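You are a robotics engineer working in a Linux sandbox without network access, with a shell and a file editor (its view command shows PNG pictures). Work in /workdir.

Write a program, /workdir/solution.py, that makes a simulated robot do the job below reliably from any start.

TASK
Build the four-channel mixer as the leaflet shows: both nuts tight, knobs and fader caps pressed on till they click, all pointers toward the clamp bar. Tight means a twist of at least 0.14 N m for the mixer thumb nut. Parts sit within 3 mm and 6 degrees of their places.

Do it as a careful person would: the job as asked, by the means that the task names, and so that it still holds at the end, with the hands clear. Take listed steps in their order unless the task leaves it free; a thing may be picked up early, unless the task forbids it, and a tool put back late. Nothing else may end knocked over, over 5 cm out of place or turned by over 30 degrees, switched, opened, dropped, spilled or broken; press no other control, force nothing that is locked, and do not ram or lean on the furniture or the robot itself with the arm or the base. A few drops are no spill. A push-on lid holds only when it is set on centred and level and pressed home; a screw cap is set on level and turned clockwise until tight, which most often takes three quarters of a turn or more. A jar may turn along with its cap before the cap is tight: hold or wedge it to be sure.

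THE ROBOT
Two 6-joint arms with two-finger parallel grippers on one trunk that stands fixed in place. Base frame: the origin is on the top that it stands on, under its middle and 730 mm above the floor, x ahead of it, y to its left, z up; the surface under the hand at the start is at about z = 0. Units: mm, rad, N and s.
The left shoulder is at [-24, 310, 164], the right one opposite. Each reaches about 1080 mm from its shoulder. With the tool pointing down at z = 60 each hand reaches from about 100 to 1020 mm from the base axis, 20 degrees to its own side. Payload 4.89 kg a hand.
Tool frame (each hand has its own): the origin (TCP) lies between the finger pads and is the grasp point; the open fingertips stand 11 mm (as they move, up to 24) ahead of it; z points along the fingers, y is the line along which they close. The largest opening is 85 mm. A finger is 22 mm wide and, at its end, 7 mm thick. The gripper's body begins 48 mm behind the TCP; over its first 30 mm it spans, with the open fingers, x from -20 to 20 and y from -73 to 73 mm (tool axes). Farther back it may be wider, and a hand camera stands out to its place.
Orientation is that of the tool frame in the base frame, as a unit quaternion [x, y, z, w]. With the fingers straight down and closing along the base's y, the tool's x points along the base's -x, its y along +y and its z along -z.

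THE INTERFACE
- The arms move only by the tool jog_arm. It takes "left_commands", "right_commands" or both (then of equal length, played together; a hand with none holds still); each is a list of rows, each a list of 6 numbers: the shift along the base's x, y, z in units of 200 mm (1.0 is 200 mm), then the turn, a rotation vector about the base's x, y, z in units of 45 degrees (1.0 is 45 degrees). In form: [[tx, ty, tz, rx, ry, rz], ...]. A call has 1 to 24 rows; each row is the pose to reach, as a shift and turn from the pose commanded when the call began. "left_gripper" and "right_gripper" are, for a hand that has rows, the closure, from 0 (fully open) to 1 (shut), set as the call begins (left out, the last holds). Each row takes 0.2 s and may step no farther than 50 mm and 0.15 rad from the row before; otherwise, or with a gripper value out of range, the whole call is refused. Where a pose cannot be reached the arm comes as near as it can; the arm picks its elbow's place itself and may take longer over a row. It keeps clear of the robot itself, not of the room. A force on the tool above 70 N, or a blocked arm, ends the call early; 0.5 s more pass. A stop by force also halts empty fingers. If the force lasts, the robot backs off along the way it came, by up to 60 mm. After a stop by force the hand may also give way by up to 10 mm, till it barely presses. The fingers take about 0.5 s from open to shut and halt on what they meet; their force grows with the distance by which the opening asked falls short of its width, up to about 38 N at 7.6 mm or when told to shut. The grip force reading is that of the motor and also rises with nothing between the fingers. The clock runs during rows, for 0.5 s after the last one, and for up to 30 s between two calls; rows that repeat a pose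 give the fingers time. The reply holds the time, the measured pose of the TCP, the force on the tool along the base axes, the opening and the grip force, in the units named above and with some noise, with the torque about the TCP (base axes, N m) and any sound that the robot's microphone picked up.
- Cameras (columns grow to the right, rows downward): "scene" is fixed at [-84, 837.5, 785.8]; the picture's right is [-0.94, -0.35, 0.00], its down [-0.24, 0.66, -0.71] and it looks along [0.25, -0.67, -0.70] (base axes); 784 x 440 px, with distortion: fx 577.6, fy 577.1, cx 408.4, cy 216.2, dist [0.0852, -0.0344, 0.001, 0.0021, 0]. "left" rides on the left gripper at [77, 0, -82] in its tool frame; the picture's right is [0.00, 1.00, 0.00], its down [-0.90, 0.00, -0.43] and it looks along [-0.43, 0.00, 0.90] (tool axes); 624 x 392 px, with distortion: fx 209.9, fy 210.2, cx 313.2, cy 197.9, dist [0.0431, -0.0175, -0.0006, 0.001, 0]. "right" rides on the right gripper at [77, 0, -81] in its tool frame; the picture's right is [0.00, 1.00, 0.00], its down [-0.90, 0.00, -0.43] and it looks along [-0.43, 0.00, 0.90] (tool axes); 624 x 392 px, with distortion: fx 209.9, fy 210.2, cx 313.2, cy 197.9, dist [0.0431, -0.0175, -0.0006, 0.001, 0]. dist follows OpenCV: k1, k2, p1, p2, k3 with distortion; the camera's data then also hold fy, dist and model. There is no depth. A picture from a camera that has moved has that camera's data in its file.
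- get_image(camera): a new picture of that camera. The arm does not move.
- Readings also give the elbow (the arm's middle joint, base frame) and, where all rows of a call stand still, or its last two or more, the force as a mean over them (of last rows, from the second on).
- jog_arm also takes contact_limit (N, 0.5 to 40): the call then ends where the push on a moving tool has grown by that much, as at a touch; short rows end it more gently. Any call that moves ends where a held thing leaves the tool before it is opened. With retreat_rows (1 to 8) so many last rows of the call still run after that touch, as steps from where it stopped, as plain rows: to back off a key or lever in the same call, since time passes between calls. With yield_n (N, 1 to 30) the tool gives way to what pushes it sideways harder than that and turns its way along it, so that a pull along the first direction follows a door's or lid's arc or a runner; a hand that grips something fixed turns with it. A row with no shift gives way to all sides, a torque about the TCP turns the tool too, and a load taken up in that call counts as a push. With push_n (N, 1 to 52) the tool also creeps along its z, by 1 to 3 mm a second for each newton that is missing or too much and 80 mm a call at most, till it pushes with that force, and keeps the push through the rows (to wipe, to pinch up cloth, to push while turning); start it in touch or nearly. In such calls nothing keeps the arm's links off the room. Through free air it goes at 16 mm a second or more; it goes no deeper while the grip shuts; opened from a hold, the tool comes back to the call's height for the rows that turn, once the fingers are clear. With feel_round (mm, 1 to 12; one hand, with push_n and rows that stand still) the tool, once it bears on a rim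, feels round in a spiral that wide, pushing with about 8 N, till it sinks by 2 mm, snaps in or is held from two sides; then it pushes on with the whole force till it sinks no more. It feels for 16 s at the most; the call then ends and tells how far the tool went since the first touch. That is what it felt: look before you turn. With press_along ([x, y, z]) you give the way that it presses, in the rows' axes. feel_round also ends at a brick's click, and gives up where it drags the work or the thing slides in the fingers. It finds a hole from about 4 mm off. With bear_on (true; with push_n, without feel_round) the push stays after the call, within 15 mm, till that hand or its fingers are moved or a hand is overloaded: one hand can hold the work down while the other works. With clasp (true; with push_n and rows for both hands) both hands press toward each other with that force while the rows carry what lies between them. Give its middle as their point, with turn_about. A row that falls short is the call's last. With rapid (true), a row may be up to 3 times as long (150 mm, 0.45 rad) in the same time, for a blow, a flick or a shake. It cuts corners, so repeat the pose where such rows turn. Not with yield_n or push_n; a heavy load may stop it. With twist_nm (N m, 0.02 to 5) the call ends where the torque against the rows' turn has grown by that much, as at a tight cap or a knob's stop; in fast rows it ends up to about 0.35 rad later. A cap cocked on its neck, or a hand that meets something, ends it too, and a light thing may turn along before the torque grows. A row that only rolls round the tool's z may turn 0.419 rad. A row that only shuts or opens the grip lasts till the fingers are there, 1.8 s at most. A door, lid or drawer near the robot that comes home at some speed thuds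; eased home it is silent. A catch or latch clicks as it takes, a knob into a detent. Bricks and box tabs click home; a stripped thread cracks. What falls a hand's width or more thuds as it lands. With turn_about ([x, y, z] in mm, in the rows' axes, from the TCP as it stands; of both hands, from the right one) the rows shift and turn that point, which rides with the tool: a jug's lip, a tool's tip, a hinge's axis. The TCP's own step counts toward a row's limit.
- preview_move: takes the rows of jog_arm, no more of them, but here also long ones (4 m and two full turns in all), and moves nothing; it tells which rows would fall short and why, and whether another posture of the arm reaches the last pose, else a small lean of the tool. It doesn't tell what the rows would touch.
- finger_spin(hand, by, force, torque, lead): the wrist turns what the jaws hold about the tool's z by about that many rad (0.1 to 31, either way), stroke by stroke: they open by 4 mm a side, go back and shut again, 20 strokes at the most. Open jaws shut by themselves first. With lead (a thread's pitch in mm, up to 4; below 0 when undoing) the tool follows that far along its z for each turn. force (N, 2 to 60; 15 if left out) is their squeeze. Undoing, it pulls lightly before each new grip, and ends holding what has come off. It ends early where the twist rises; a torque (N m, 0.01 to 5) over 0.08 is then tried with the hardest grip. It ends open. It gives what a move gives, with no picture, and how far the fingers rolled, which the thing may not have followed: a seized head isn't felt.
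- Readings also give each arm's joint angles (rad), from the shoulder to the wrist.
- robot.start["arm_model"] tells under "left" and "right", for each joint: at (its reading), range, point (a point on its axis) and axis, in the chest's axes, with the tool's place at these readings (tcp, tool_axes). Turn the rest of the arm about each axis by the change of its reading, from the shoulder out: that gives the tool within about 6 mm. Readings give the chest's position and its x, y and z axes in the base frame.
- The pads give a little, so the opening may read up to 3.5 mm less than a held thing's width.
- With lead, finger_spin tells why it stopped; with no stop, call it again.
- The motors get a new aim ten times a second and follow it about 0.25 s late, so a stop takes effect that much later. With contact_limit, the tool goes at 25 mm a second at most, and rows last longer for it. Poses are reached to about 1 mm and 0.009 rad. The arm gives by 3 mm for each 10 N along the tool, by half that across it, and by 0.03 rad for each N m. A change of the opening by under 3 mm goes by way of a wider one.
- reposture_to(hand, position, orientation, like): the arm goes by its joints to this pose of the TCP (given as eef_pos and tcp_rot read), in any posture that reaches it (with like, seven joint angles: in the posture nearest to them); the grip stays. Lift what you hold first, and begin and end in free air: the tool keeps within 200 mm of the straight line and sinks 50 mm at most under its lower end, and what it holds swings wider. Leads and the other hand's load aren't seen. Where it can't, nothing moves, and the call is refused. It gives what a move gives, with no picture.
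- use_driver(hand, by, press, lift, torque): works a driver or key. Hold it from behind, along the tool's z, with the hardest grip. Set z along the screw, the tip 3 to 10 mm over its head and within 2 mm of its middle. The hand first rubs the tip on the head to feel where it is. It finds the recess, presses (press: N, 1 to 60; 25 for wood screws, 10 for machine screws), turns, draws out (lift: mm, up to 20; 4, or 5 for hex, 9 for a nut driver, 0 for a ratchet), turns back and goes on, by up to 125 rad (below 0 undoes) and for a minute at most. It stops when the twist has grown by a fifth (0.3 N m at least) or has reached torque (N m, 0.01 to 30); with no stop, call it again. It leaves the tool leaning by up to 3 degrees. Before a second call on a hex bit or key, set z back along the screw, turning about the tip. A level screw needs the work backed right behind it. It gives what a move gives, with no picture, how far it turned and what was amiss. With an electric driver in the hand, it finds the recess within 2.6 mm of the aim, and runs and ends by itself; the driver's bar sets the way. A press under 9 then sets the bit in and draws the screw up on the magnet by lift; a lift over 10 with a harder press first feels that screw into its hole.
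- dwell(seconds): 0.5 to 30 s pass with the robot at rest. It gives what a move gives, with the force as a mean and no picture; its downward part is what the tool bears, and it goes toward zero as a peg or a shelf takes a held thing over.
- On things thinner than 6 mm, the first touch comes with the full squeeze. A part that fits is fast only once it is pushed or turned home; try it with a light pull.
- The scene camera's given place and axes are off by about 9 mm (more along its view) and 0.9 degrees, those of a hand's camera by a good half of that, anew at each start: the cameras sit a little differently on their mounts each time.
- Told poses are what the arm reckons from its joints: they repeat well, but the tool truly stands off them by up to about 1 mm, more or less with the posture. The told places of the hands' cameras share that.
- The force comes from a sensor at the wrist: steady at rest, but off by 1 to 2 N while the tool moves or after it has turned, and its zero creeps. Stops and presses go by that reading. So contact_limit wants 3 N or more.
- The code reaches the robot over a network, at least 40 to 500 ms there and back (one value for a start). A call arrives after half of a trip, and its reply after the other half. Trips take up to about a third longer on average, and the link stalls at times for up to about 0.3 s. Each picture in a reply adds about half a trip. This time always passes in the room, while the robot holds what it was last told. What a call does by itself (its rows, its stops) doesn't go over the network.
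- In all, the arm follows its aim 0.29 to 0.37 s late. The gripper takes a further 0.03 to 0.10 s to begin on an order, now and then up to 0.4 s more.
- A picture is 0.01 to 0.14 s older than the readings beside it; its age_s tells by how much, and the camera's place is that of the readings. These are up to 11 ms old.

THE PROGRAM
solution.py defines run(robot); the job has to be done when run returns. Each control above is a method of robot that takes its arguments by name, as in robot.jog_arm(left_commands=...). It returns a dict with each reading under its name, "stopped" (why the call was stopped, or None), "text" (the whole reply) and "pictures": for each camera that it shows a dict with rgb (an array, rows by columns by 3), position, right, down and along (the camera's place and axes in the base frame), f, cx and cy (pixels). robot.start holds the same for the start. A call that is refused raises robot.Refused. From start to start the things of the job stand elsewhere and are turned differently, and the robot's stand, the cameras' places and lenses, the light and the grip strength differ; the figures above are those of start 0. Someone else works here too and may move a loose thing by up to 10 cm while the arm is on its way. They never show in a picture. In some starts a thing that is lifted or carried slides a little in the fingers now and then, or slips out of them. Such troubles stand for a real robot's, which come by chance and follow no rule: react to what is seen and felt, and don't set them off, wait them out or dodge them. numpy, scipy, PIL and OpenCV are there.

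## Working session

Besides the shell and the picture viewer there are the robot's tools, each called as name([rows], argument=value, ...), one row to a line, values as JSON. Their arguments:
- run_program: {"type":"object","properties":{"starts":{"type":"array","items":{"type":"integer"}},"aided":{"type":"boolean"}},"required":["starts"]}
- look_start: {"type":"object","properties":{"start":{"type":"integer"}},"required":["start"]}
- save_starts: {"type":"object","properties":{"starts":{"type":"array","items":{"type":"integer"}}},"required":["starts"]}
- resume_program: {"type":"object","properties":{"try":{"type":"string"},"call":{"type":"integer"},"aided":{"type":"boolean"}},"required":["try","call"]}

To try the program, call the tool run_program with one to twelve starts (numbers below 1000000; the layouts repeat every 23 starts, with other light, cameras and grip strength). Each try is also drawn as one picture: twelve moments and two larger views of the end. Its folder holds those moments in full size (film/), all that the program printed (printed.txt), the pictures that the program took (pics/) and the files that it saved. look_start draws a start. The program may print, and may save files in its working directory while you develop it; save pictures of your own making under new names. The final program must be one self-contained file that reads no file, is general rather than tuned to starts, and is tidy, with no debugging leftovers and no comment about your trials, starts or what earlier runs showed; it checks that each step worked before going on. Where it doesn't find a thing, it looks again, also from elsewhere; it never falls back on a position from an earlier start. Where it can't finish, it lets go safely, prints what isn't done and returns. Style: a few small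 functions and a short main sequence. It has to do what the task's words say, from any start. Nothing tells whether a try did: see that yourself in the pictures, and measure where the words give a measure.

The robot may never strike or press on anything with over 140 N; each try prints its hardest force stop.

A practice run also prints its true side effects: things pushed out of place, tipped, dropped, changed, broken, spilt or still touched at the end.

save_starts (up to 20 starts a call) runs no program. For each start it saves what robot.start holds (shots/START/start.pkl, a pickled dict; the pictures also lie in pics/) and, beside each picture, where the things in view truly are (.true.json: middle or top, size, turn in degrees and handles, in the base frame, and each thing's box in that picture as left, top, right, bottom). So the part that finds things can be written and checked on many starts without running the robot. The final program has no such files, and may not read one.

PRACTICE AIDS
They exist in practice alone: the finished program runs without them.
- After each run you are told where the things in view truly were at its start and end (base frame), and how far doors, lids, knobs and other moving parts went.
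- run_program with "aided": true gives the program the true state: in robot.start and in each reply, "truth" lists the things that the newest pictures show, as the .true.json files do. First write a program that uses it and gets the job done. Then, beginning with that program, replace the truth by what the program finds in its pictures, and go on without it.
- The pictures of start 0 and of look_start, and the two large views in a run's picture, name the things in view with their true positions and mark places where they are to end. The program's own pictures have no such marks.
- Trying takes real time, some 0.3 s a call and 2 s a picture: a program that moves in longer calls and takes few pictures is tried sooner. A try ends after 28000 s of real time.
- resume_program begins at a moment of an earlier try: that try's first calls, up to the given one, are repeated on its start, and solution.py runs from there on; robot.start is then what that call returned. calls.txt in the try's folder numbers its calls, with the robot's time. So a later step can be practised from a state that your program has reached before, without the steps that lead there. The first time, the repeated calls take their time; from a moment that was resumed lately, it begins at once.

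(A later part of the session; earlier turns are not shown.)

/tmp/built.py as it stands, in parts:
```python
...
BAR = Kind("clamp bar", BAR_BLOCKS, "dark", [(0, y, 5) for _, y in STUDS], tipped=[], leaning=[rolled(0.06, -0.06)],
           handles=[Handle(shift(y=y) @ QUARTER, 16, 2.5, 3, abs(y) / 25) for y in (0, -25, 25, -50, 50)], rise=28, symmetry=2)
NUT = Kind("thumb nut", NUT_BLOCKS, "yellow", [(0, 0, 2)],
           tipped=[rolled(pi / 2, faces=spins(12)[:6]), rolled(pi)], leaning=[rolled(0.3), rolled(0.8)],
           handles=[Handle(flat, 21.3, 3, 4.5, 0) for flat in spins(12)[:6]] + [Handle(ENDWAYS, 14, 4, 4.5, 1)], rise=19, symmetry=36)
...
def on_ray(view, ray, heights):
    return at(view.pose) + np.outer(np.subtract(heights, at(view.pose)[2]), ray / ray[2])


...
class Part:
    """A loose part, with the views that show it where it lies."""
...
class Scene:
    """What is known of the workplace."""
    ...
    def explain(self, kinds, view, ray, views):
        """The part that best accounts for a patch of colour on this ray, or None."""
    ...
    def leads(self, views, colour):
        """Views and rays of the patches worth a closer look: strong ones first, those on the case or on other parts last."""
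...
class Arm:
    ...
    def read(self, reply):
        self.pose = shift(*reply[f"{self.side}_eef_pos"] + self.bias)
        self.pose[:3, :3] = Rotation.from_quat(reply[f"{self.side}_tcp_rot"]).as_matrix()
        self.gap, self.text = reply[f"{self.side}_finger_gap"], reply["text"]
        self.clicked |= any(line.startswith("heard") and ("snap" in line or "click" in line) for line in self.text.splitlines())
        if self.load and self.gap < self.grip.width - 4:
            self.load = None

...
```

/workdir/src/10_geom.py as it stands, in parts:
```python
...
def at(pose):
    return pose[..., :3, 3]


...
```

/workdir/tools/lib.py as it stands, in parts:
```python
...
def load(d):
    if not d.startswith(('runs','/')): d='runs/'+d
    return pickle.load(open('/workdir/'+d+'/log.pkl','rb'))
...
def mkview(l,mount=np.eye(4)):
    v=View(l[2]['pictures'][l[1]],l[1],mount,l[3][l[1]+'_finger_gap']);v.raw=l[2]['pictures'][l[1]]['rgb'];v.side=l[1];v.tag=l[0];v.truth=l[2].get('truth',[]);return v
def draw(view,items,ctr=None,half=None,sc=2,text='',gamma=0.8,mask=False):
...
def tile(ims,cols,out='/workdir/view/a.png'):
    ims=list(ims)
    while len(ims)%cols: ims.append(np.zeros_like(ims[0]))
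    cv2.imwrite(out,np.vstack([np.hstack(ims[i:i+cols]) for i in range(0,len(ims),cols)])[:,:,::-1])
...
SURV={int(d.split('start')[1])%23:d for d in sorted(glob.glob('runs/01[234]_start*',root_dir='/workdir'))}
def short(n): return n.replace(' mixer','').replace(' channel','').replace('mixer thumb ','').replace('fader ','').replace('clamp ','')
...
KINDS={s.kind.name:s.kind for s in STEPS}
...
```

```bash
cd /workdir && cat tools/lib.py tools/inv.py tools/mk.py dev/logwrap.py tools/lg.sh; ls dev tools runs; cat tools/fake.py
```

```text
import os;os.environ['OMP_NUM_THREADS']=os.environ['OPENBLAS_NUM_THREADS']='1'
import sys,glob,pickle,time,re
import numpy as np,cv2
np.set_printoptions(precision=2,suppress=True,linewidth=200)
_src=''.join(open(f).read() for f in sorted(glob.glob('/workdir/src/*.py')))
open('/tmp/built.py','w').write(_src);cv2.setNumThreads(1)
exec(compile(_src,'/tmp/built.py','exec'))
def load(d):
    if not d.startswith(('runs','/')): d='runs/'+d
    return pickle.load(open('/workdir/'+d+'/log.pkl','rb'))
def toolpose(r,side):
    p=shift(*r[side+'_eef_pos']);p[:3,:3]=Rotation.from_quat(r[side+'_tcp_rot']).as_matrix();return p
def told(p):
    T=shift(*p['position']);T[:3,:3]=Rotation.from_matrix(np.c_[p['right'],p['down'],p['along']]).as_matrix();return T
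try: NOM=pickle.load(open('/tmp/nom.pkl','rb'))
except Exception:
    NOM={}
    for side in ('left','right'):
        A=np.array([inv(toolpose(r,side))@told(r['pictures'][side]) for r in (pickle.load(open(f'/workdir/shots/{k}/start.pkl','rb')) for k in range(40))])
        print(side,at(A).mean(0),at(A).std(0),np.degrees(rotvec(A)).mean(0),np.degrees(rotvec(A)).std(0));NOM[side]=nudge(np.r_[at(A).mean(0),rotvec(A).mean(0)])
    pickle.dump(NOM,open('/tmp/nom.pkl','wb'))
def mkview(l,mount=np.eye(4)):
    v=View(l[2]['pictures'][l[1]],l[1],mount,l[3][l[1]+'_finger_gap']);v.raw=l[2]['pictures'][l[1]]['rgb'];v.side=l[1];v.tag=l[0];v.truth=l[2].get('truth',[]);return v
def draw(view,items,ctr=None,half=None,sc=2,text='',gamma=0.8,mask=False):
    raw=getattr(view,'raw',None)
    if raw is None: raw=np.uint8(view.rgb)
    if ctr is None: c=np.array([311.5,195.5]);hw=np.array([312,196])
    else: c=view.pixels(apply(inv(view.pose),np.array([ctr],float)))[0];hw=np.array([half,half])
    M=np.array([[-sc,0,(c[0]+hw[0])*sc],[0,-sc,(c[1]+hw[1])*sc]]);size=tuple(int(k) for k in 2*hw*sc)
    im=cv2.warpAffine(raw,M,size,flags=cv2.INTER_CUBIC);im=(255*(im/255)**gamma).astype('u1')
    if mask: im[cv2.Canny(np.uint8(cv2.warpAffine(view.free,M,size)*255),50,100)>0]=(255,0,255)
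    for shape,pose in items:
        m=view.match(shape,inv(view.pose)@pose,2)
        if not m: continue
        for q,s,o in zip((m.found-m.offset[:,None]*m.across)@M[:,:2].T+M[:,2],m.strength,m.offset):
            cv2.circle(im,(int(round(q[0])),int(round(q[1]))),1 if sc>1.5 else 0,(0,255,255) if s>0.3 and abs(o)<1 else (255,0,255),-1)
    cv2.putText(im,text,(3,12),0,0.42,(0,0,0),3);cv2.putText(im,text,(3,12),0,0.42,(255,255,0),1)
    return im
def tile(ims,cols,out='/workdir/view/a.png'):
    ims=list(ims)
    while len(ims)%cols: ims.append(np.zeros_like(ims[0]))
    cv2.imwrite(out,np.vstack([np.hstack(ims[i:i+cols]) for i in range(0,len(ims),cols)])[:,:,::-1])
CY={s:32 for s in range(23)};CY.update({5:-18,16:-18,6:-68,14:-68,21:-68,8:-118,9:82})
def calib(s,L,side,shape=None,pads=None):
    CASE=shape or Shape(CASE_FRAME+list(SLOTS.values()),3)
    V=[mkview(l) for l in L if l[0]=='cal' and l[1]==side];P=shift(293,CY[s%23],54)
    T=[(v,CASE,lambda v,c:inv(v.told@nudge(c[6:]))@P@nudge(c)) for v in V]
    c=adjust(T,[3,3,.01,.0001,.0001,.001,1,1,1,.001,.001,.001],(14,12,10,8,5))
    c=adjust(T,[9,9,.01,.001,.001,.1,4,4,8,.01,.01,.01],(5,3,2,2,2),c)
    if pads:
        for v in V: v.free[:]=1
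        c=adjust(T+[(v,pads,lambda v,c:inv(v.told@nudge(c[6:]))@v.tool) for v in V],[9,9,.01,.001,.001,.1,4,4,8,.01,.01,.01],(3,2,2),c)
    for v in V: v.correct(nudge(c[6:]))
    return P@nudge(c),nudge(c[6:]),V,c
def ortho(v,P,x0,x1,y0,y1,z,s):
    Y,X=np.meshgrid(np.arange(y1,y0,-s),np.arange(x1,x0,-s));uv=v.pixels(apply(inv(v.pose)@P,np.stack([X,Y,0*X+z],-1)))
    return cv2.remap(v.raw,np.float32(uv),None,cv2.INTER_CUBIC)
SURV={int(d.split('start')[1])%23:d for d in sorted(glob.glob('runs/01[234]_start*',root_dir='/workdir'))}
def short(n): return n.replace(' mixer','').replace(' channel','').replace('mixer thumb ','').replace('fader ','').replace('clamp ','')
def wire(view,solids,im,sc=1,col=(255,0,255)):
    for P,bl in solids:
        for b in bl:
            for a,c,*_ in block_edges(b):
                pts=apply(inv(view.pose)@P,np.linspace(a,c,max(2,int(norm(a-c)/6))))
                ok=(pts[:,2]>5)&(np.hypot(pts[:,0],pts[:,1])<1.85*pts[:,2])
                for q in view.pixels(pts[ok]):
                    x,y=int(round((623-q[0])*sc)),int(round((391-q[1])*sc))
                    if 0<=x<im.shape[1] and 0<=y<im.shape[0]: im[y,x]=col
    return im
def truepose(t):
    n=t['name'];c=t['centre']
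    if 'strip' in n: return shift(*c)@turn(z=radians(t['yaw']+90))@shift(z=8)
    if 'nut' in n: return shift(*c)@turn(z=radians(t['yaw']))
    return shift(*c)@turn(z=radians(t['yaw']+90))
def blocks_of(n):
    if 'strip' in n: return strip_blocks(n.split()[0])
    if 'knob' in n: return knob_blocks(n.split()[0])
    return BAR_BLOCKS if 'bar' in n else NUT_BLOCKS if 'nut' in n else CAP_BLOCKS
PADS_=Shape([box(-8.7,8.7,s*0.5,s*6,-11.7,24.3,'any') for s in(-1,1)],1)

KINDS={s.kind.name:s.kind for s in STEPS}
def kindof(n): return KINDS[n.replace(' mixer','').replace(' channel','').replace('mixer ','')]
def compare(kind,P,truth):
    tr=[t for t in truth if 'tilt' in t and 'case' not in t['name'] and 'leaflet' not in t['name'] and 'board' not in t['name'] and kindof(t['name']) is kind]
    if not tr: return None
    c=at(P@shift(z=-8 if 'strip' in kind.name else 0));t=min(tr,key=lambda t:norm(c-t['centre']));e=c-t['centre']
    if norm(e)>18: return None
    per=360/len(kind.twins);dy=0 if t['tilt']>30 or kind is NUT else (np.degrees(heading(P))-t['yaw']-90+per/2)%per-per/2
    return np.r_[e,dy,np.degrees(np.arccos(P[2,2].clip(-1,1))),t['tilt']]

@lru_cache(None)
def devlog(run): return pickle.load(open(f'/workdir/runs/{run}/dev.pkl','rb'))
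def pic(run,n):
    d=devlog(run)[0][n];side=d['side'];st=d['state'];a=st['arms'][side=='right']
    fs=sorted(glob.glob(f'/workdir/runs/{run}/pics/*.png'),key=lambda f:int(os.path.basename(f).split('_')[0]));ks=sorted(devlog(run)[0]);f=fs[ks.index(n)-len(ks)];assert side in f
    raw=cv2.imread(f)[:,:,::-1].copy()
    P=devlog(run)[0];mount=P[max(P)]['state']['arms'][side=='right']['mount']
    v=View(dict(d['pic'],rgb=raw),side,mount,d['gap']);v.raw,v.truth,v.side,v.n,v.arm,v.state=raw,d['truth'],side,n,a,st;return v
def scene_of(st,run=None):
    sc=Scene();sc.case,sc.bench,sc.built=st['case'],st['bench'],list(STEPS[:st['built']])
    for name,pose,score,studied,vs in st['loose']:
        p=Part(KINDS[name],pose);p.score,p.studied,p.vs=score,studied,vs;sc.loose.append(p)
    return sc
def show(run,ns,cols=2,sc=1.25,over=True):
    ims=[]
    for n in ns:
        v=pic(run,n);s=scene_of(v.state);it=[(p.kind.shape,p.pose) for p in s.loose]
        if v.arm['load']: it.append((KINDS[v.arm['load']].shape,v.tool@v.arm['hold']))
        ims.append(draw(v,it if over else [],sc=sc,text=str(n)))
    tile(ims,cols)
exec(open('/workdir/tools/lib.py').read())
CAL,TR=pickle.load(open('dev/cal.pkl','rb'))
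for s in map(int,sys.argv[1:]):
  L=load(SURV[s]);sc=Scene();t0=time.time();M={};msg=''
  c=spot_case(sc,mkview([l for l in L if l[0]=='first'][0]))
  if c is None or norm(at(c)[:2]-(293,CY[s]))>15: msg+=' FIRST %s'%(c is not None and at(c))
  for side in('left','right'):
    V=[mkview(l) for l in L if l[0]=='cal' and l[1]==side];S=[spot_case(sc,v) for v in V]
    if any(x is None for x in S): msg+=' unseen %s'%[x is None for x in S]
    case,M[side]=solve_mount(sc,[v for v,x in zip(V,S) if x is not None],[x for x in S if x is not None])
    d=norm(at(M[side])-at(CAL[s,side][1]))
    if d>0.5: msg+=' mount %.1f'%d
  sc.case,sc.bench=case,above(case,-FACE);t1=time.time()
  V=[mkview(l,M[l[1]]) for l in L if l[0]=='survey']
  sc.bench=fit(Shape([BOARD],6),sc.bench,[v.among([(sc.case,CASE_HULL)]) for v in V],[2,2,0,0,0,.005])
  sc.search(V)
  for p in sc.loose:
    e=compare(p.kind,p.pose,TR[s])
    if e is None:
      if p.kind is not CAP or p.score<0.45: msg+='\n    ? %s %.2f %s'%(p.kind.name,p.score,at(p.pose).round())
    elif norm(e[:3])>3 or abs(e[3])>15 or abs(e[4]-e[5])>(8 if p.kind.radius<20 else 2.5) or p.score<.42: msg+='\n    %s %.2f %s'%(p.kind.name,p.score,e.round(1))
  pickle.dump((sc.case,sc.bench,[(p.kind.name,p.pose,p.score) for p in sc.loose]),open(f'dev/scene{s}.pkl','wb'))
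  print(s,'t',round(t1-t0),round(time.time()-t1),(at(sc.bench)[:2]-(293,CY[s])).round(1),np.degrees(heading(sc.bench)).round(2),[k.name for k in sc.missing().elements()] or '',msg,flush=True)
"""mk.py [clean] [resume RUN STEP] [last N] [extra FILE]"""
import sys,glob,pickle,base64
a=sys.argv[1:];s=''.join(open(f).read() for f in sorted(glob.glob('/workdir/src/*.py')))
if 'clean' not in a:
    w=open('/workdir/dev/logwrap.py').read()
    if 'resume' in a:
        i=a.index('resume');st=pickle.load(open(f'/workdir/runs/{a[i+1]}/dev.pkl','rb'))[1][int(a[i+2])];print('call',st['n'])
        w=w.replace('RESUME = None','RESUME = %r'%base64.b64encode(pickle.dumps(st)))
    if 'last' in a: w=w.replace('LAST = 99','LAST = '+a[a.index('last')+1])
    s+=w
    if 'extra' in a: s+=open(a[a.index('extra')+1]).read()
open('/workdir/solution.py','w').write(s);compile(s,'s','exec');print(len(s.splitlines()),'lines')


# ================================================================ dev logging
import pickle, time, traceback, base64, sys
np.set_printoptions(precision=2, suppress=True, linewidth=200)
_F = open('log.txt', 'w'); _PICS = {}; _STATES = {}; _S = dict(n=0, clock=0, truth=[], cell=None)
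_KINDS = {s.kind.name: s.kind for s in STEPS}
def _log(*a): print(*a, file=_F, flush=True)
def _pp(P): return '[%.1f %.1f %.1f y%.0f t%.0f]' % (*at(P), np.degrees(heading(P)), np.degrees(norm(tilt(P))))
def _tp(P): return '[%.1f %.1f %.1f y%.0f t%.0f]' % (*at(P), np.degrees(heading(P @ DOWN)), np.degrees(norm(tilt(P @ DOWN))))
def _err(kind, P):
    tr = [t for t in _S['truth'] if 'tilt' in t and t['name'].replace(' mixer', '').replace(' channel', '').replace('mixer ', '') == kind.name]
    if not tr: return ''
    c = at(P @ shift(z=-8 if 'strip' in kind.name else 0)); t = min(tr, key=lambda t: norm(c - t['centre'])); e = c - t['centre']
    if norm(e) > 25: return 'E(far)'
    per = 360 / len(kind.twins); dy = 0 if t['tilt'] > 30 else (np.degrees(heading(P)) - t['yaw'] - 90 + per / 2) % per - per / 2
    return 'E(%.1f %.1f %.1f y%.1f T%.0f)' % (*e, dy, t['tilt'])
def _state(cell):
    sc = cell.scene
    return dict(n=_S['n'], case=sc.case, bench=sc.bench, built=len(sc.built), loose=[(p.kind.name, p.pose, p.score, p.studied, [getattr(v, 'n', 0) for v in p.views]) for p in sc.loose],
                arms=[{k: (v.name if k == 'load' and v else (v.pose, v.width, v.opening) if k == 'grip' and isinstance(v, Grip) else v) for k, v in vars(a).items() if k not in ('robot', 'scene', 'other')} for a in cell.arms])
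class _Proxy:
    def __init__(s, robot): s.r, s.start, s.Refused = robot, robot.start, robot.Refused
    def __getattr__(s, name):
        def call(**a):
            who = '>'.join(f.name for f in traceback.extract_stack()[:-1] if f.name in _WHO)
            r = getattr(s.r, name)(**a); _S['n'] += 1
            if name == 'get_image':
                _S['truth'] = r.get('truth', []); _S['pic'] = r['pictures'][a['camera']]
                _log(_S['n'], 'PIC', a['camera'], who); return r
            side = a.get('hand') or ('left' if 'left_commands' in a else 'right'); _S['clock'] = r['clock']
            P = shift(*r[side + '_eef_pos']); P[:3, :3] = Rotation.from_quat(r[side + '_tcp_rot']).as_matrix()
            extra = ' | '.join(l for l in r['text'].split('\n') if l and not l.startswith(('left_', 'right_', 'chest', 'clock', 'left joints', 'right joints')))
            opts = ' '.join('%s=%s' % (k, len(v) if k.endswith('commands') else round(85 * (1 - v), 1) if k.endswith('gripper') else v) for k, v in a.items() if k != 'rapid').replace(side + '_', '').replace('commands', 'n').replace('gripper', 'g')
            _log(_S['n'], '%.0fs' % r['clock'], side[0], who, opts, _tp(P), 'gap', r[side + '_finger_gap'], 'F', r[side + '_force'], 'Tz', r[side + '_torque'][2], extra[:330])
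            return r
        return call
_WHO = {k for k, v in globals().items() if callable(v) and getattr(v, '__module__', None) == __name__ and not k.startswith('_')} - {'run', 'do_step', 'build_in'} | {'go'}
def _hook(owner, name, after, before=None):
    if (name not in owner) if isinstance(owner, dict) else not hasattr(owner, name): return
    old = owner[name] if isinstance(owner, dict) else getattr(owner, name)
    def new(*a, **k):
        if before: before(*a)
        t = time.process_time(); r = old(*a, **k); t = time.process_time() - t
        try: msg = after(r, *a)
        except Exception: msg = 'LOGERR ' + traceback.format_exc()[-200:]
        if msg is not None: _log('   #', name, msg, '(%.0fs cpu)' % t if t > 3 else '')
        return r
    if isinstance(owner, dict): owner[name] = new
    else: setattr(owner, name, new)
def _look(v, arm):
    v.n = _S['n']; _PICS[v.n] = dict(side=arm.side, gap=arm.gap, pic={k: x for k, x in _S['pic'].items() if k != 'rgb'}, truth=_S['truth'], state=_state(_S['cell']))
def _part(p): return p and '%s %s s%.2f %s' % (p.kind.name, _pp(p.pose), p.score, _err(p.kind, p.pose))
def _case(sc):
    t = [t for t in _S['truth'] if 'case' in t['name']]
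    return '%.1f %.1f %.2f' % (*at(sc.case)[:2], np.degrees(heading(sc.case))) + (' true %s %s' % (t[0].get('centre', t[0].get('top'))[:2], t[0].get('yaw')) if t else '')
def _begin(cell, step):
    _STATES[len(cell.scene.built)] = _state(cell); _log('=== STEP', len(cell.scene.built), step.kind.name, 'call', _S['n'], 't', _S['clock']); _dump()
def _dump():
    try: pickle.dump((_PICS, _STATES), open('dev.pkl', 'wb'))
    except Exception as e: _log('DUMPERR', e)
_G = globals()
_hook(Arm, 'look', _look)
_hook(Arm, 'route', lambda r, arm, goal, gap: None if r else 'NONE %s -> %s' % (_tp(arm.aim), _tp(goal)))
_hook(Cell, '__init__', lambda r, cell, robot: _S.update(cell=cell))
_hook(Scene, 'admit', lambda r, sc, p: _part(p) if p in sc.loose else None)
_hook(Scene, 'review', lambda r, sc, v, p: '%s -> %s missing %s' % (_part(p), bool(r), [k.name for k in sc.missing().elements()]))
_hook(Scene, 'follow_case', lambda r, sc, *a: '%s %s' % (r, _case(sc)))
_hook(_G, 'survey', lambda r, cell: 'missing %s' % [k.name for k in cell.scene.missing().elements()])
_hook(_G, 'plan', lambda m, cell, p, step: _part(p) + (' NOPLAN' if not m else ' %s w%s o%s c%.1f %s -> %s' % (m.grip.arm.side, m.grip.width, m.grip.opening, m.grip.cost, _tp(p.pose @ m.grip.pose), 'place' if m.station is None else _pp(m.station.pose))))
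_hook(_G, 'fetch', lambda r, *a: 'OK' if r else 'FAILED')
_hook(_G, 'measure_hold', lambda r, arm, v, *a: '%s %s %s %s %s' % (r, at(arm.hold), np.degrees(rotvec(arm.hold @ inv(_S['hold']))).round(1), _pp(v.tool @ arm.hold), _err(arm.load, v.tool @ arm.hold)), lambda arm, *a: _S.update(hold=arm.hold))
_hook(_G, 'line_up', lambda r, *a: 'FAILED' if r is None else _tp(r))
for _k in ('lay_in', 'press_on', 'screw_on', 'build_in'): _hook(_G, _k, lambda r, *a: 'OK' if r else 'FAILED')
_hook(_G, 'sits_right', lambda r, sc, step, *a: '%s %s' % ('OK' if r else 'FAILED', _err(step.kind, sc.case @ step.place)))
_hook(_G, 'do_step', lambda *a: None, _begin)
_run = run
RESUME = None
def _restore(cell, robot):
    st = pickle.loads(base64.b64decode(RESUME)); _S['n'] = st['n']; _S['cell'] = cell
    sc = cell.scene = Scene(); cell.failures = []; sc.case, sc.bench = st['case'], st['bench']; sc.built = list(STEPS[:st['built']])
    for name, pose, score, studied, _ in st['loose']:
        sc.loose.append(Part(_KINDS[name], pose, min(_KINDS[name].rests, key=lambda r: abs(r.turns[:, 2, :3] - pose[2, :3]).sum(1).min()), [], score)); sc.loose[-1].studied = studied
    cell.arms = []
    for d in st['arms']:
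        a = Arm.__new__(Arm); vars(a).update(d); a.robot, a.scene = robot, sc; cell.arms.append(a)
    cell.arms[0].other, cell.arms[1].other = cell.arms[::-1]
LAST = 99
def run(robot):
    if RESUME:
        Cell.__init__ = _restore; _G['find_case'] = _G['survey'] = lambda cell: None
    inner = do_step
    def step_(cell, step):
        if len(cell.scene.built) >= LAST: raise Stuck('dev stop')
        if not any(step is s for s in cell.scene.built): inner(cell, step)
    _G['do_step'] = step_
    try: _run(_Proxy(robot))
    except Exception: _log(traceback.format_exc()); print(traceback.format_exc()[-600:])
    _dump(); print('calls', _S['n'], 'clock', _S['clock'], 'cpu', round(time.process_time()))
#!/bin/bash
# lg.sh RUN from to [width]
awk -v a=$2 -v b=$3 '/^[0-9]/{n=$1} n>=a && n<=b' /workdir/runs/$1/log.txt | grep -v "# admit" | sed -e 's/stops so far: [0-9]*, the hardest at [0-9]* N\( | \)\?//' -e 's/stopped in row \([0-9]*\) ([a-z]* hand): the force on the tool changed by as much as was asked.*/CONTACT r\1/' -e 's/; the commanded pose.*//' -e 's/contact_limit/cl/' -e 's/ tool went since the first touch//' | cut -c1-${4:-230}
dev:
base.py
bound.pkl
cal.pkl
e1.py
e2.py
e3.py
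e4.py
e5.py
e6.py
e7.py
ex.py
logwrap.py
m0.pkl
s1.py
sc0
scene0.pkl
scene1.pkl
scene10.pkl
scene11.pkl
scene12.pkl
scene13.pkl
scene14.pkl
scene15.pkl
scene16.pkl
scene17.pkl
scene18.pkl
scene19.pkl
scene2.pkl
scene20.pkl
scene21.pkl
scene22.pkl
scene3.pkl
scene4.pkl
scene5.pkl
scene6.pkl
scene7.pkl
scene8.pkl
scene9.pkl
src_v0
x_prev.py

runs:
002_start1
004_start0
005_start0
006_start0
007_start0
008_start0
009_start0
010_start0
011_start0
012_start0
012_start21
012_start8
012_start9
013_start1
013_start10
013_start11
013_start12
013_start13
013_start2
013_start23
013_start3
013_start4
013_start5
013_start6
013_start7
014_start14
014_start15
014_start16
014_start17
014_start18
014_start19
014_start20
014_start22
015_start12
015_start20
015_start3
015_start7
016_start3
016_start7
017_start0
017_start16
017_start21
017_start7
018_start0
018_start16
018_start21
018_start7

tools:
ba.py
cam.py
ed.py
fake.py
fk.sh
inv.py
invr.py
lg.sh
lib.py
mk.py
mont.py
ov.py
pl.py
recal.py
show.py
sl.py
truth.py
exec(open('/workdir/tools/lib.py').read())
import traceback
class Refused(Exception): pass
class FV:
    def __init__(s,picture,side,mount,gap):
        s.told=told(picture);s.tool=s.told@inv(CAMERAS[side]);s.pose=s.told
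    def correct(s,m):pass
    def among(s,x):return s
class Fake:
    Refused=Refused
    def __init__(s,n):
        s.start=pickle.load(open(f'/workdir/shots/{n}/start.pkl','rb'));s.t=0;s.calls=0;s.pics=0
        s.P={k:told(s.start['pictures'][k])@inv(CAMERAS[k]) for k in('left','right')};s.gap={k:85 for k in s.P};s.width={k:0 for k in s.P}
        s.b={k:at(s.P[k])-s.start[k+'_eef_pos'] for k in s.P}
    def reply(s,text=''):
        r={'stopped':None,'text':text}
        for k in s.P: r[k+'_eef_pos']=list(at(s.P[k])-s.b[k]);r[k+'_tcp_rot']=list(Rotation.from_matrix(s.P[k][:3,:3]).as_quat());r[k+'_finger_gap']=s.gap[k]
        return r
    def jog_arm(s,**a):
        k='left' if 'left_commands' in a else 'right';rows=np.array(a[k+'_commands']);assert 1<=len(rows)<=24
        m=3 if a.get('rapid') else 1;last=s.P[k]
        for r in rows:
            P=turn(*r[3:]*pi/4)@s.P[k];P[:3,3]=at(s.P[k])+200*r[:3]
            w=rotvec(P@inv(last));roll=abs(unit(w)@last[:3,2])>0.9999
            if norm(at(P)-at(last))>50*m or norm(w)>(max(0.419*(roll and norm(at(P)-at(last))<0.2),0.15*m)): raise Refused(f'row {norm(at(P)-at(last))} {norm(w)} {a.keys()}')
            last=P
        s.P[k]=last;s.t+=0.2*len(rows)+0.7;s.calls+=1
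        if k+'_gripper' in a:
            g=85*(1-a[k+'_gripper']);assert 0<=a[k+'_gripper']<=1
            s.gap[k]=21.3 if abs(g-19)<.01 else max(g,s.width[k])
        return s.reply('heard: snap' if 'contact_limit' in a else '')
    def finger_spin(s,hand,**a): s.t+=20;return s.reply('rose to the torque')
    def get_image(s,camera):
        s.pics+=1;s.t+=.3;T=s.P[camera]@CAMERAS[camera]
        return {'pictures':{camera:dict(position=at(T),right=T[:3,0],down=T[:3,1],along=T[:3,2])}}
View=FV
VERB='-v' in sys.argv
for n in [int(a) for a in sys.argv[1:] if a!='-v']:
    case,bench,parts=pickle.load(open(f'/workdir/dev/sc0/scene{n%23}.pkl','rb'));R=Fake(n);out=[]
    if '_fetch' not in globals(): _fetch,_go,_plan=fetch,Arm.go,plan
    spot_case=lambda sc,v:case
    solve_mount=lambda *a:(case,np.eye(4))
    agreement=lambda *a:(1,100)
    fit=lambda shape,pose,*a:pose
    def search(sc,views,*a,**k):
        if not sc.loose and not sc.built: sc.loose=[Part(KINDS[k],p,None,[],s) for k,p,s in parts]
    Scene.search=search;Scene.review=lambda sc,v,p:p;Scene.follow_case=lambda *a:True
    measure_hold=lambda *a:True
    sits_right=lambda *a:True
    def fetch(cell,part,grip):
        R.width[grip.arm.side]=grip.width;ok=_fetch(cell,part,grip);R.width[grip.arm.side]=0
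        if not ok: out.append(f'FETCHFAIL {part.kind.name}')
        return ok
    def go(arm,goal,gap=None):
        t=time.time();ok=_go(arm,goal,gap)
        if not ok: out.append(f'NOGO {arm.side} {np.round(arm.coordinates(arm.aim),1)} -> {np.round(arm.coordinates(goal),1)} m={arm.margin(goal[None],arm.gap if gap is None else gap,arm.scene.solids(),arm.load)} {traceback.extract_stack()[-2].name} {time.time()-t:.0f}s')
        elif time.time()-t>4: out.append(f'slow go {time.time()-t:.0f}')
        return ok
    Arm.go=go
    def plan(cell,part,step):
        t=time.time();m=_plan(cell,part,step)
        if VERB or not m or m.station is not None or time.time()-t>5:
            out.append(f'{step.kind.name} at {at(part.pose).round()} tilt {np.degrees(norm(tilt(part.pose))):.0f}: '+('NOPLAN' if not m else f'{m.grip.arm.side} w{m.grip.width} c{m.grip.cost:.1f} {np.round(m.grip.arm.coordinates(part.pose@m.grip.pose)[3:],2)} -> {"place" if m.station is None else np.round(m.grip.arm.coordinates(m.station.pose@m.grip.pose),2)}')+f' {time.time()-t:.0f}s')
        return m
    t0=time.time();print('==',n)
    try: run(R)
    except Exception: print(traceback.format_exc()[-900:])
    seen=[]
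    for o in out:
        if o not in seen: seen.append(o)
    print('   '+'\n   '.join(seen[:40 if VERB else 9]));print(f'   sim {R.t:.0f} calls {R.calls} pics {R.pics} cpu {time.time()-t0:.0f}',flush=True)
```

```bash
cd /workdir && cat > /tmp/a.py <<'E'
exec(open('/workdir/tools/lib.py').read())
CAL,TR=pickle.load(open('dev/cal.pkl','rb'))
s=6
for t in TR[s]: print(short(t['name']),t.get('centre'),t.get('yaw'),t.get('tilt'))
L=load(SURV[s]);V=[mkview(l,CAL[s,l[1]][1]) for l in L if l[0]=='survey']
case,bench,parts=pickle.load(open('dev/scene6.pkl','rb'))
tile([draw(v,[(KINDS[k].shape,p) for k,p,_ in parts if 'bar' in k],sc=1,text=str(i)) for i,v in enumerate(V)],3)
E
python /tmp/a.py
```

```text
red strip [255.0, 324.0, 35.0] 141.0 0
yellow strip [293.0, 95.0, 35.0] -91.0 0
green strip [359.0, 363.0, 32.0] 5.0 7
blue strip [293.0, 163.0, 35.0] -92.0 0
bar [233.0, -393.0, 14.0] 94.0 0
nut [182.0, -418.0, 10.0] -98.0 48
nut [290.0, -520.0, 7.0] -170.0 0
red knob [160.0, -216.0, 9.0] 43.0 0
red knob [461.0, -167.0, 9.0] 69.0 0
yellow knob [480.0, -479.0, 9.0] 163.0 0
yellow knob [425.0, -213.0, 9.0] 150.0 0
green knob [406.0, -400.0, 9.0] -15.0 0
blue knob [457.0, -400.0, 9.0] 23.0 0
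blue knob [346.0, -501.0, 9.0] 15.0 0
cap [440.0, -327.0, 7.0] -157.0 0
cap [430.0, -253.0, 7.0] 100.0 0
green knob [83.0, -211.0, 9.0] 39.0 0
cap [182.0, -104.0, 7.0] -176.0 0
mixer kit case [293.0, -68.0, 40.0] -90.0 0
sliding door [540.0, -81.0, 311.0] None None
mixer kit leaflet [459.0, 192.0, 148.0] -90.0 0
```

View /workdir/view/a.png

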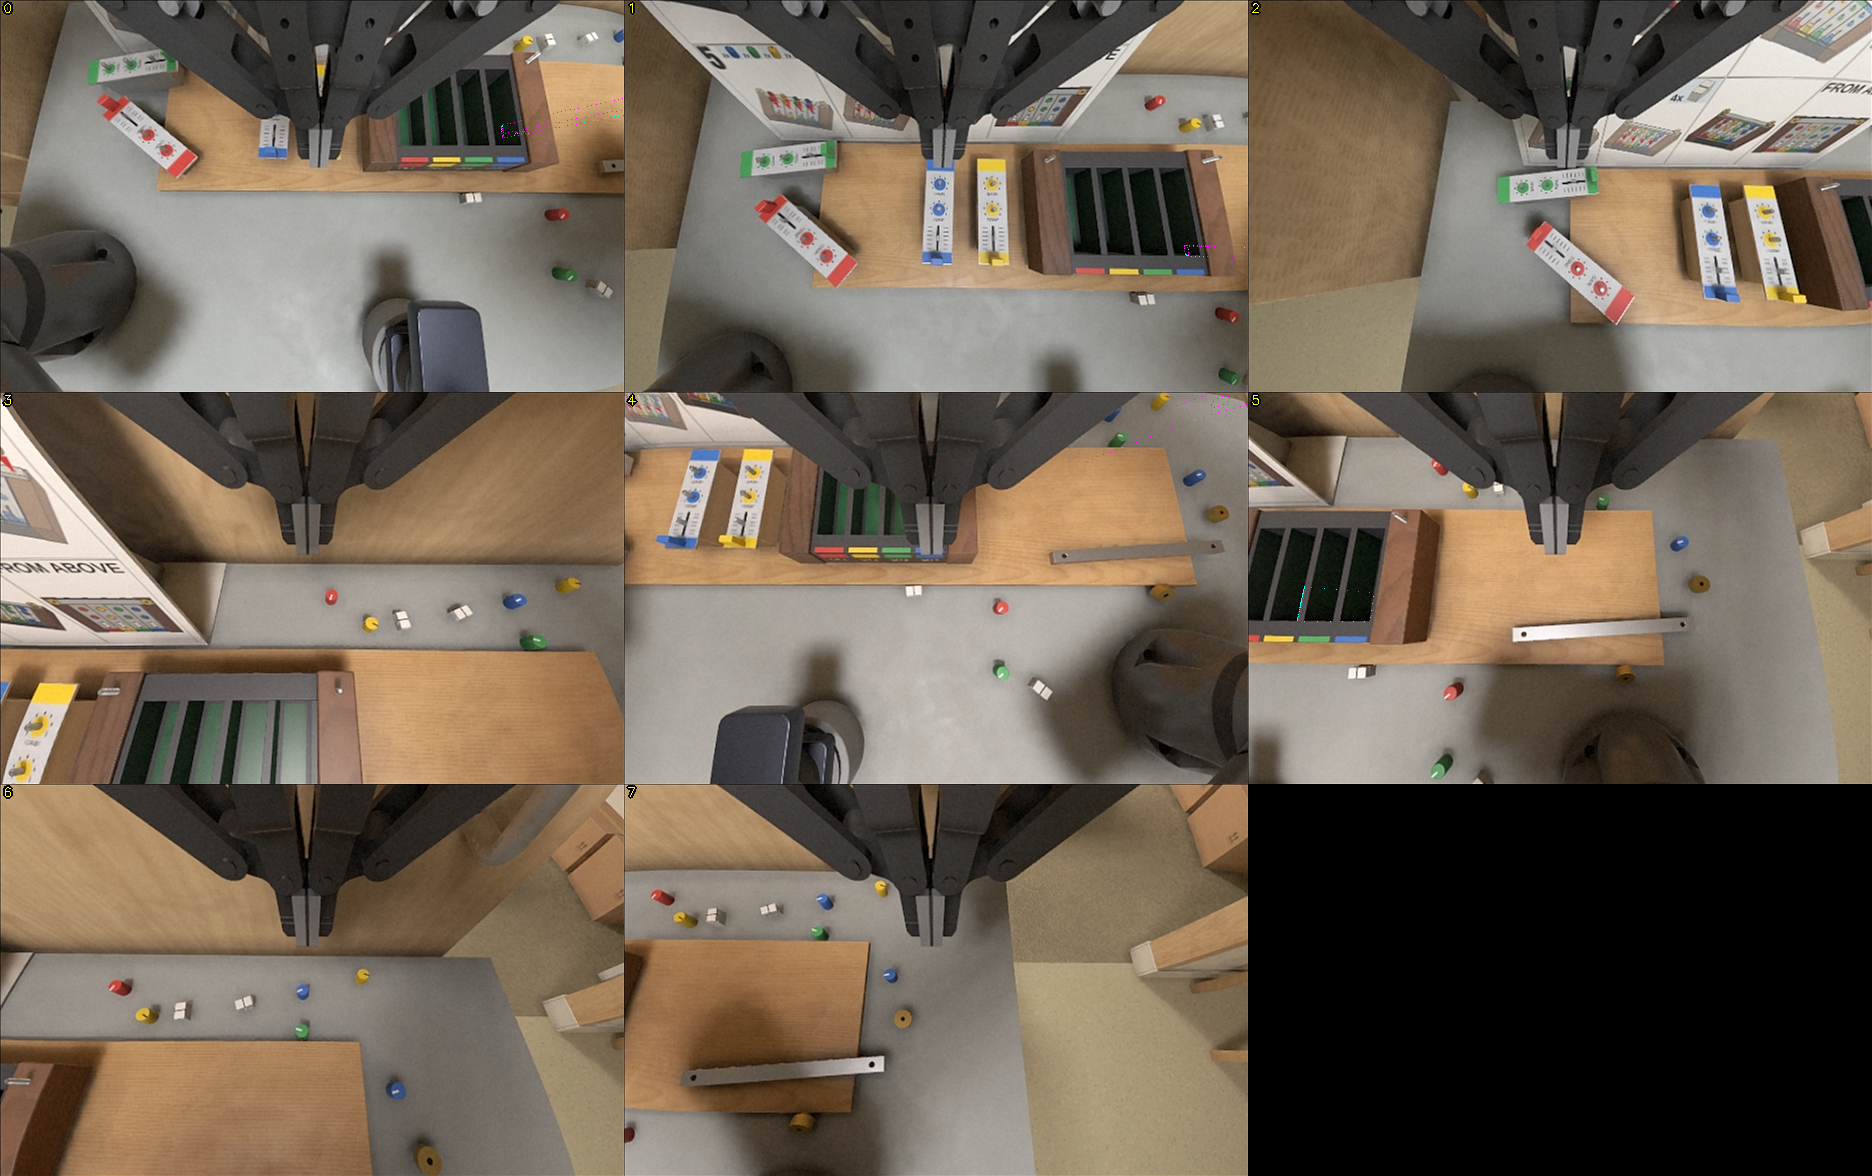

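```bash
cd /workdir && cat > /tmp/a.py <<'E'
exec(open('/workdir/tools/lib.py').read())
CAL,TR=pickle.load(open('dev/cal.pkl','rb'))
s=6
L=load(SURV[s]);V=[mkview(l,CAL[s,l[1]][1]) for l in L if l[0]=='survey']
case,bench,parts=pickle.load(open('dev/scene6.pkl','rb'))
sc=Scene();sc.case,sc.bench=case,bench;sc.loose=[Part(KINDS[k],p) for k,p,_ in parts if 'bar' not in k]
for i,(v,ray) in enumerate(sc.leads(V,'dark')[:25]):
    p=sc.explain([BAR],v,ray,V)
    print(i,V.index(v),on_ray(v,ray,[19])[0].round(),p and (at(p.pose).round(),round(p.score,2),p.rest.handicap,len(p.views)))
print()
for i,(v,ray) in enumerate(sc.leads(V,'yellow')[:150]):
    if norm(on_ray(v,ray,[10])[0]-(182,-418,10))<25:
        p=sc.explain([NUT],v,ray,V)
        print(i,V.index(v),on_ray(v,ray,[10])[0].round(),p and (at(p.pose).round(),round(p.score,2),p.rest.handicap,len(p.views)))
E
python /tmp/a.py
```

```text
0 7 [ 239. -489.   19.] (array([ 233., -393.,   14.]), np.float64(0.46), 0, 3)
1 5 [ 226. -297.   19.] (array([ 233., -393.,   14.]), np.float64(0.46), 0, 3)
2 7 [ 224. -298.   19.] (array([ 233., -393.,   14.]), np.float64(0.46), 0, 3)
3 5 [ 240. -488.   19.] (array([ 233., -393.,   14.]), np.float64(0.46), 0, 3)
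4 7 [ 251. -475.   19.] None
5 4 [ 242. -484.   19.] (array([ 233., -393.,   14.]), np.float64(0.46), 0, 3)
6 4 [ 227. -295.   19.] (array([ 233., -393.,   14.]), np.float64(0.46), 0, 3)
7 0 [285. 326.  19.] None
8 7 [ 189. -437.   19.] None
9 5 [ 252. -465.   19.] None
10 4 [ 188. -396.   19.] None
11 7 [ 226. -474.   19.] (array([ 233., -394.,   21.]), np.float64(0.32), 0.1, 3)
12 4 [ 179. -411.   19.] (array([ 146., -248.,  168.]), np.float64(0.3), 0.1, 1)
13 2 [247. 523.  19.] None
14 7 [ 189. -412.   19.] None
15 5 [ 105. -476.   19.] None
16 5 [ 178. -417.   19.] None
17 6 [429. -44.  19.] None
18 1 [247. 512.  19.] None
19 4 [  97. -206.   19.] None
20 6 [ 416. -407.   19.] None
21 5 [395. -34.  19.] (array([ 404., -119.,    5.]), np.float64(0.22), 0, 3)
22 7 [ 177. -421.   19.] None
23 3 [ 439. -239.   19.] None
24 3 [ 443. -306.   19.] None

0 5 [ 182. -419.   10.] (array([ 184., -419.,    9.]), np.float64(0.33), 0.05, 3)
1 7 [ 180. -418.   10.] (array([ 184., -419.,    9.]), np.float64(0.33), 0.05, 3)
2 4 [ 184. -413.   10.] (array([ 184., -419.,    9.]), np.float64(0.34), 0.05, 3)
```

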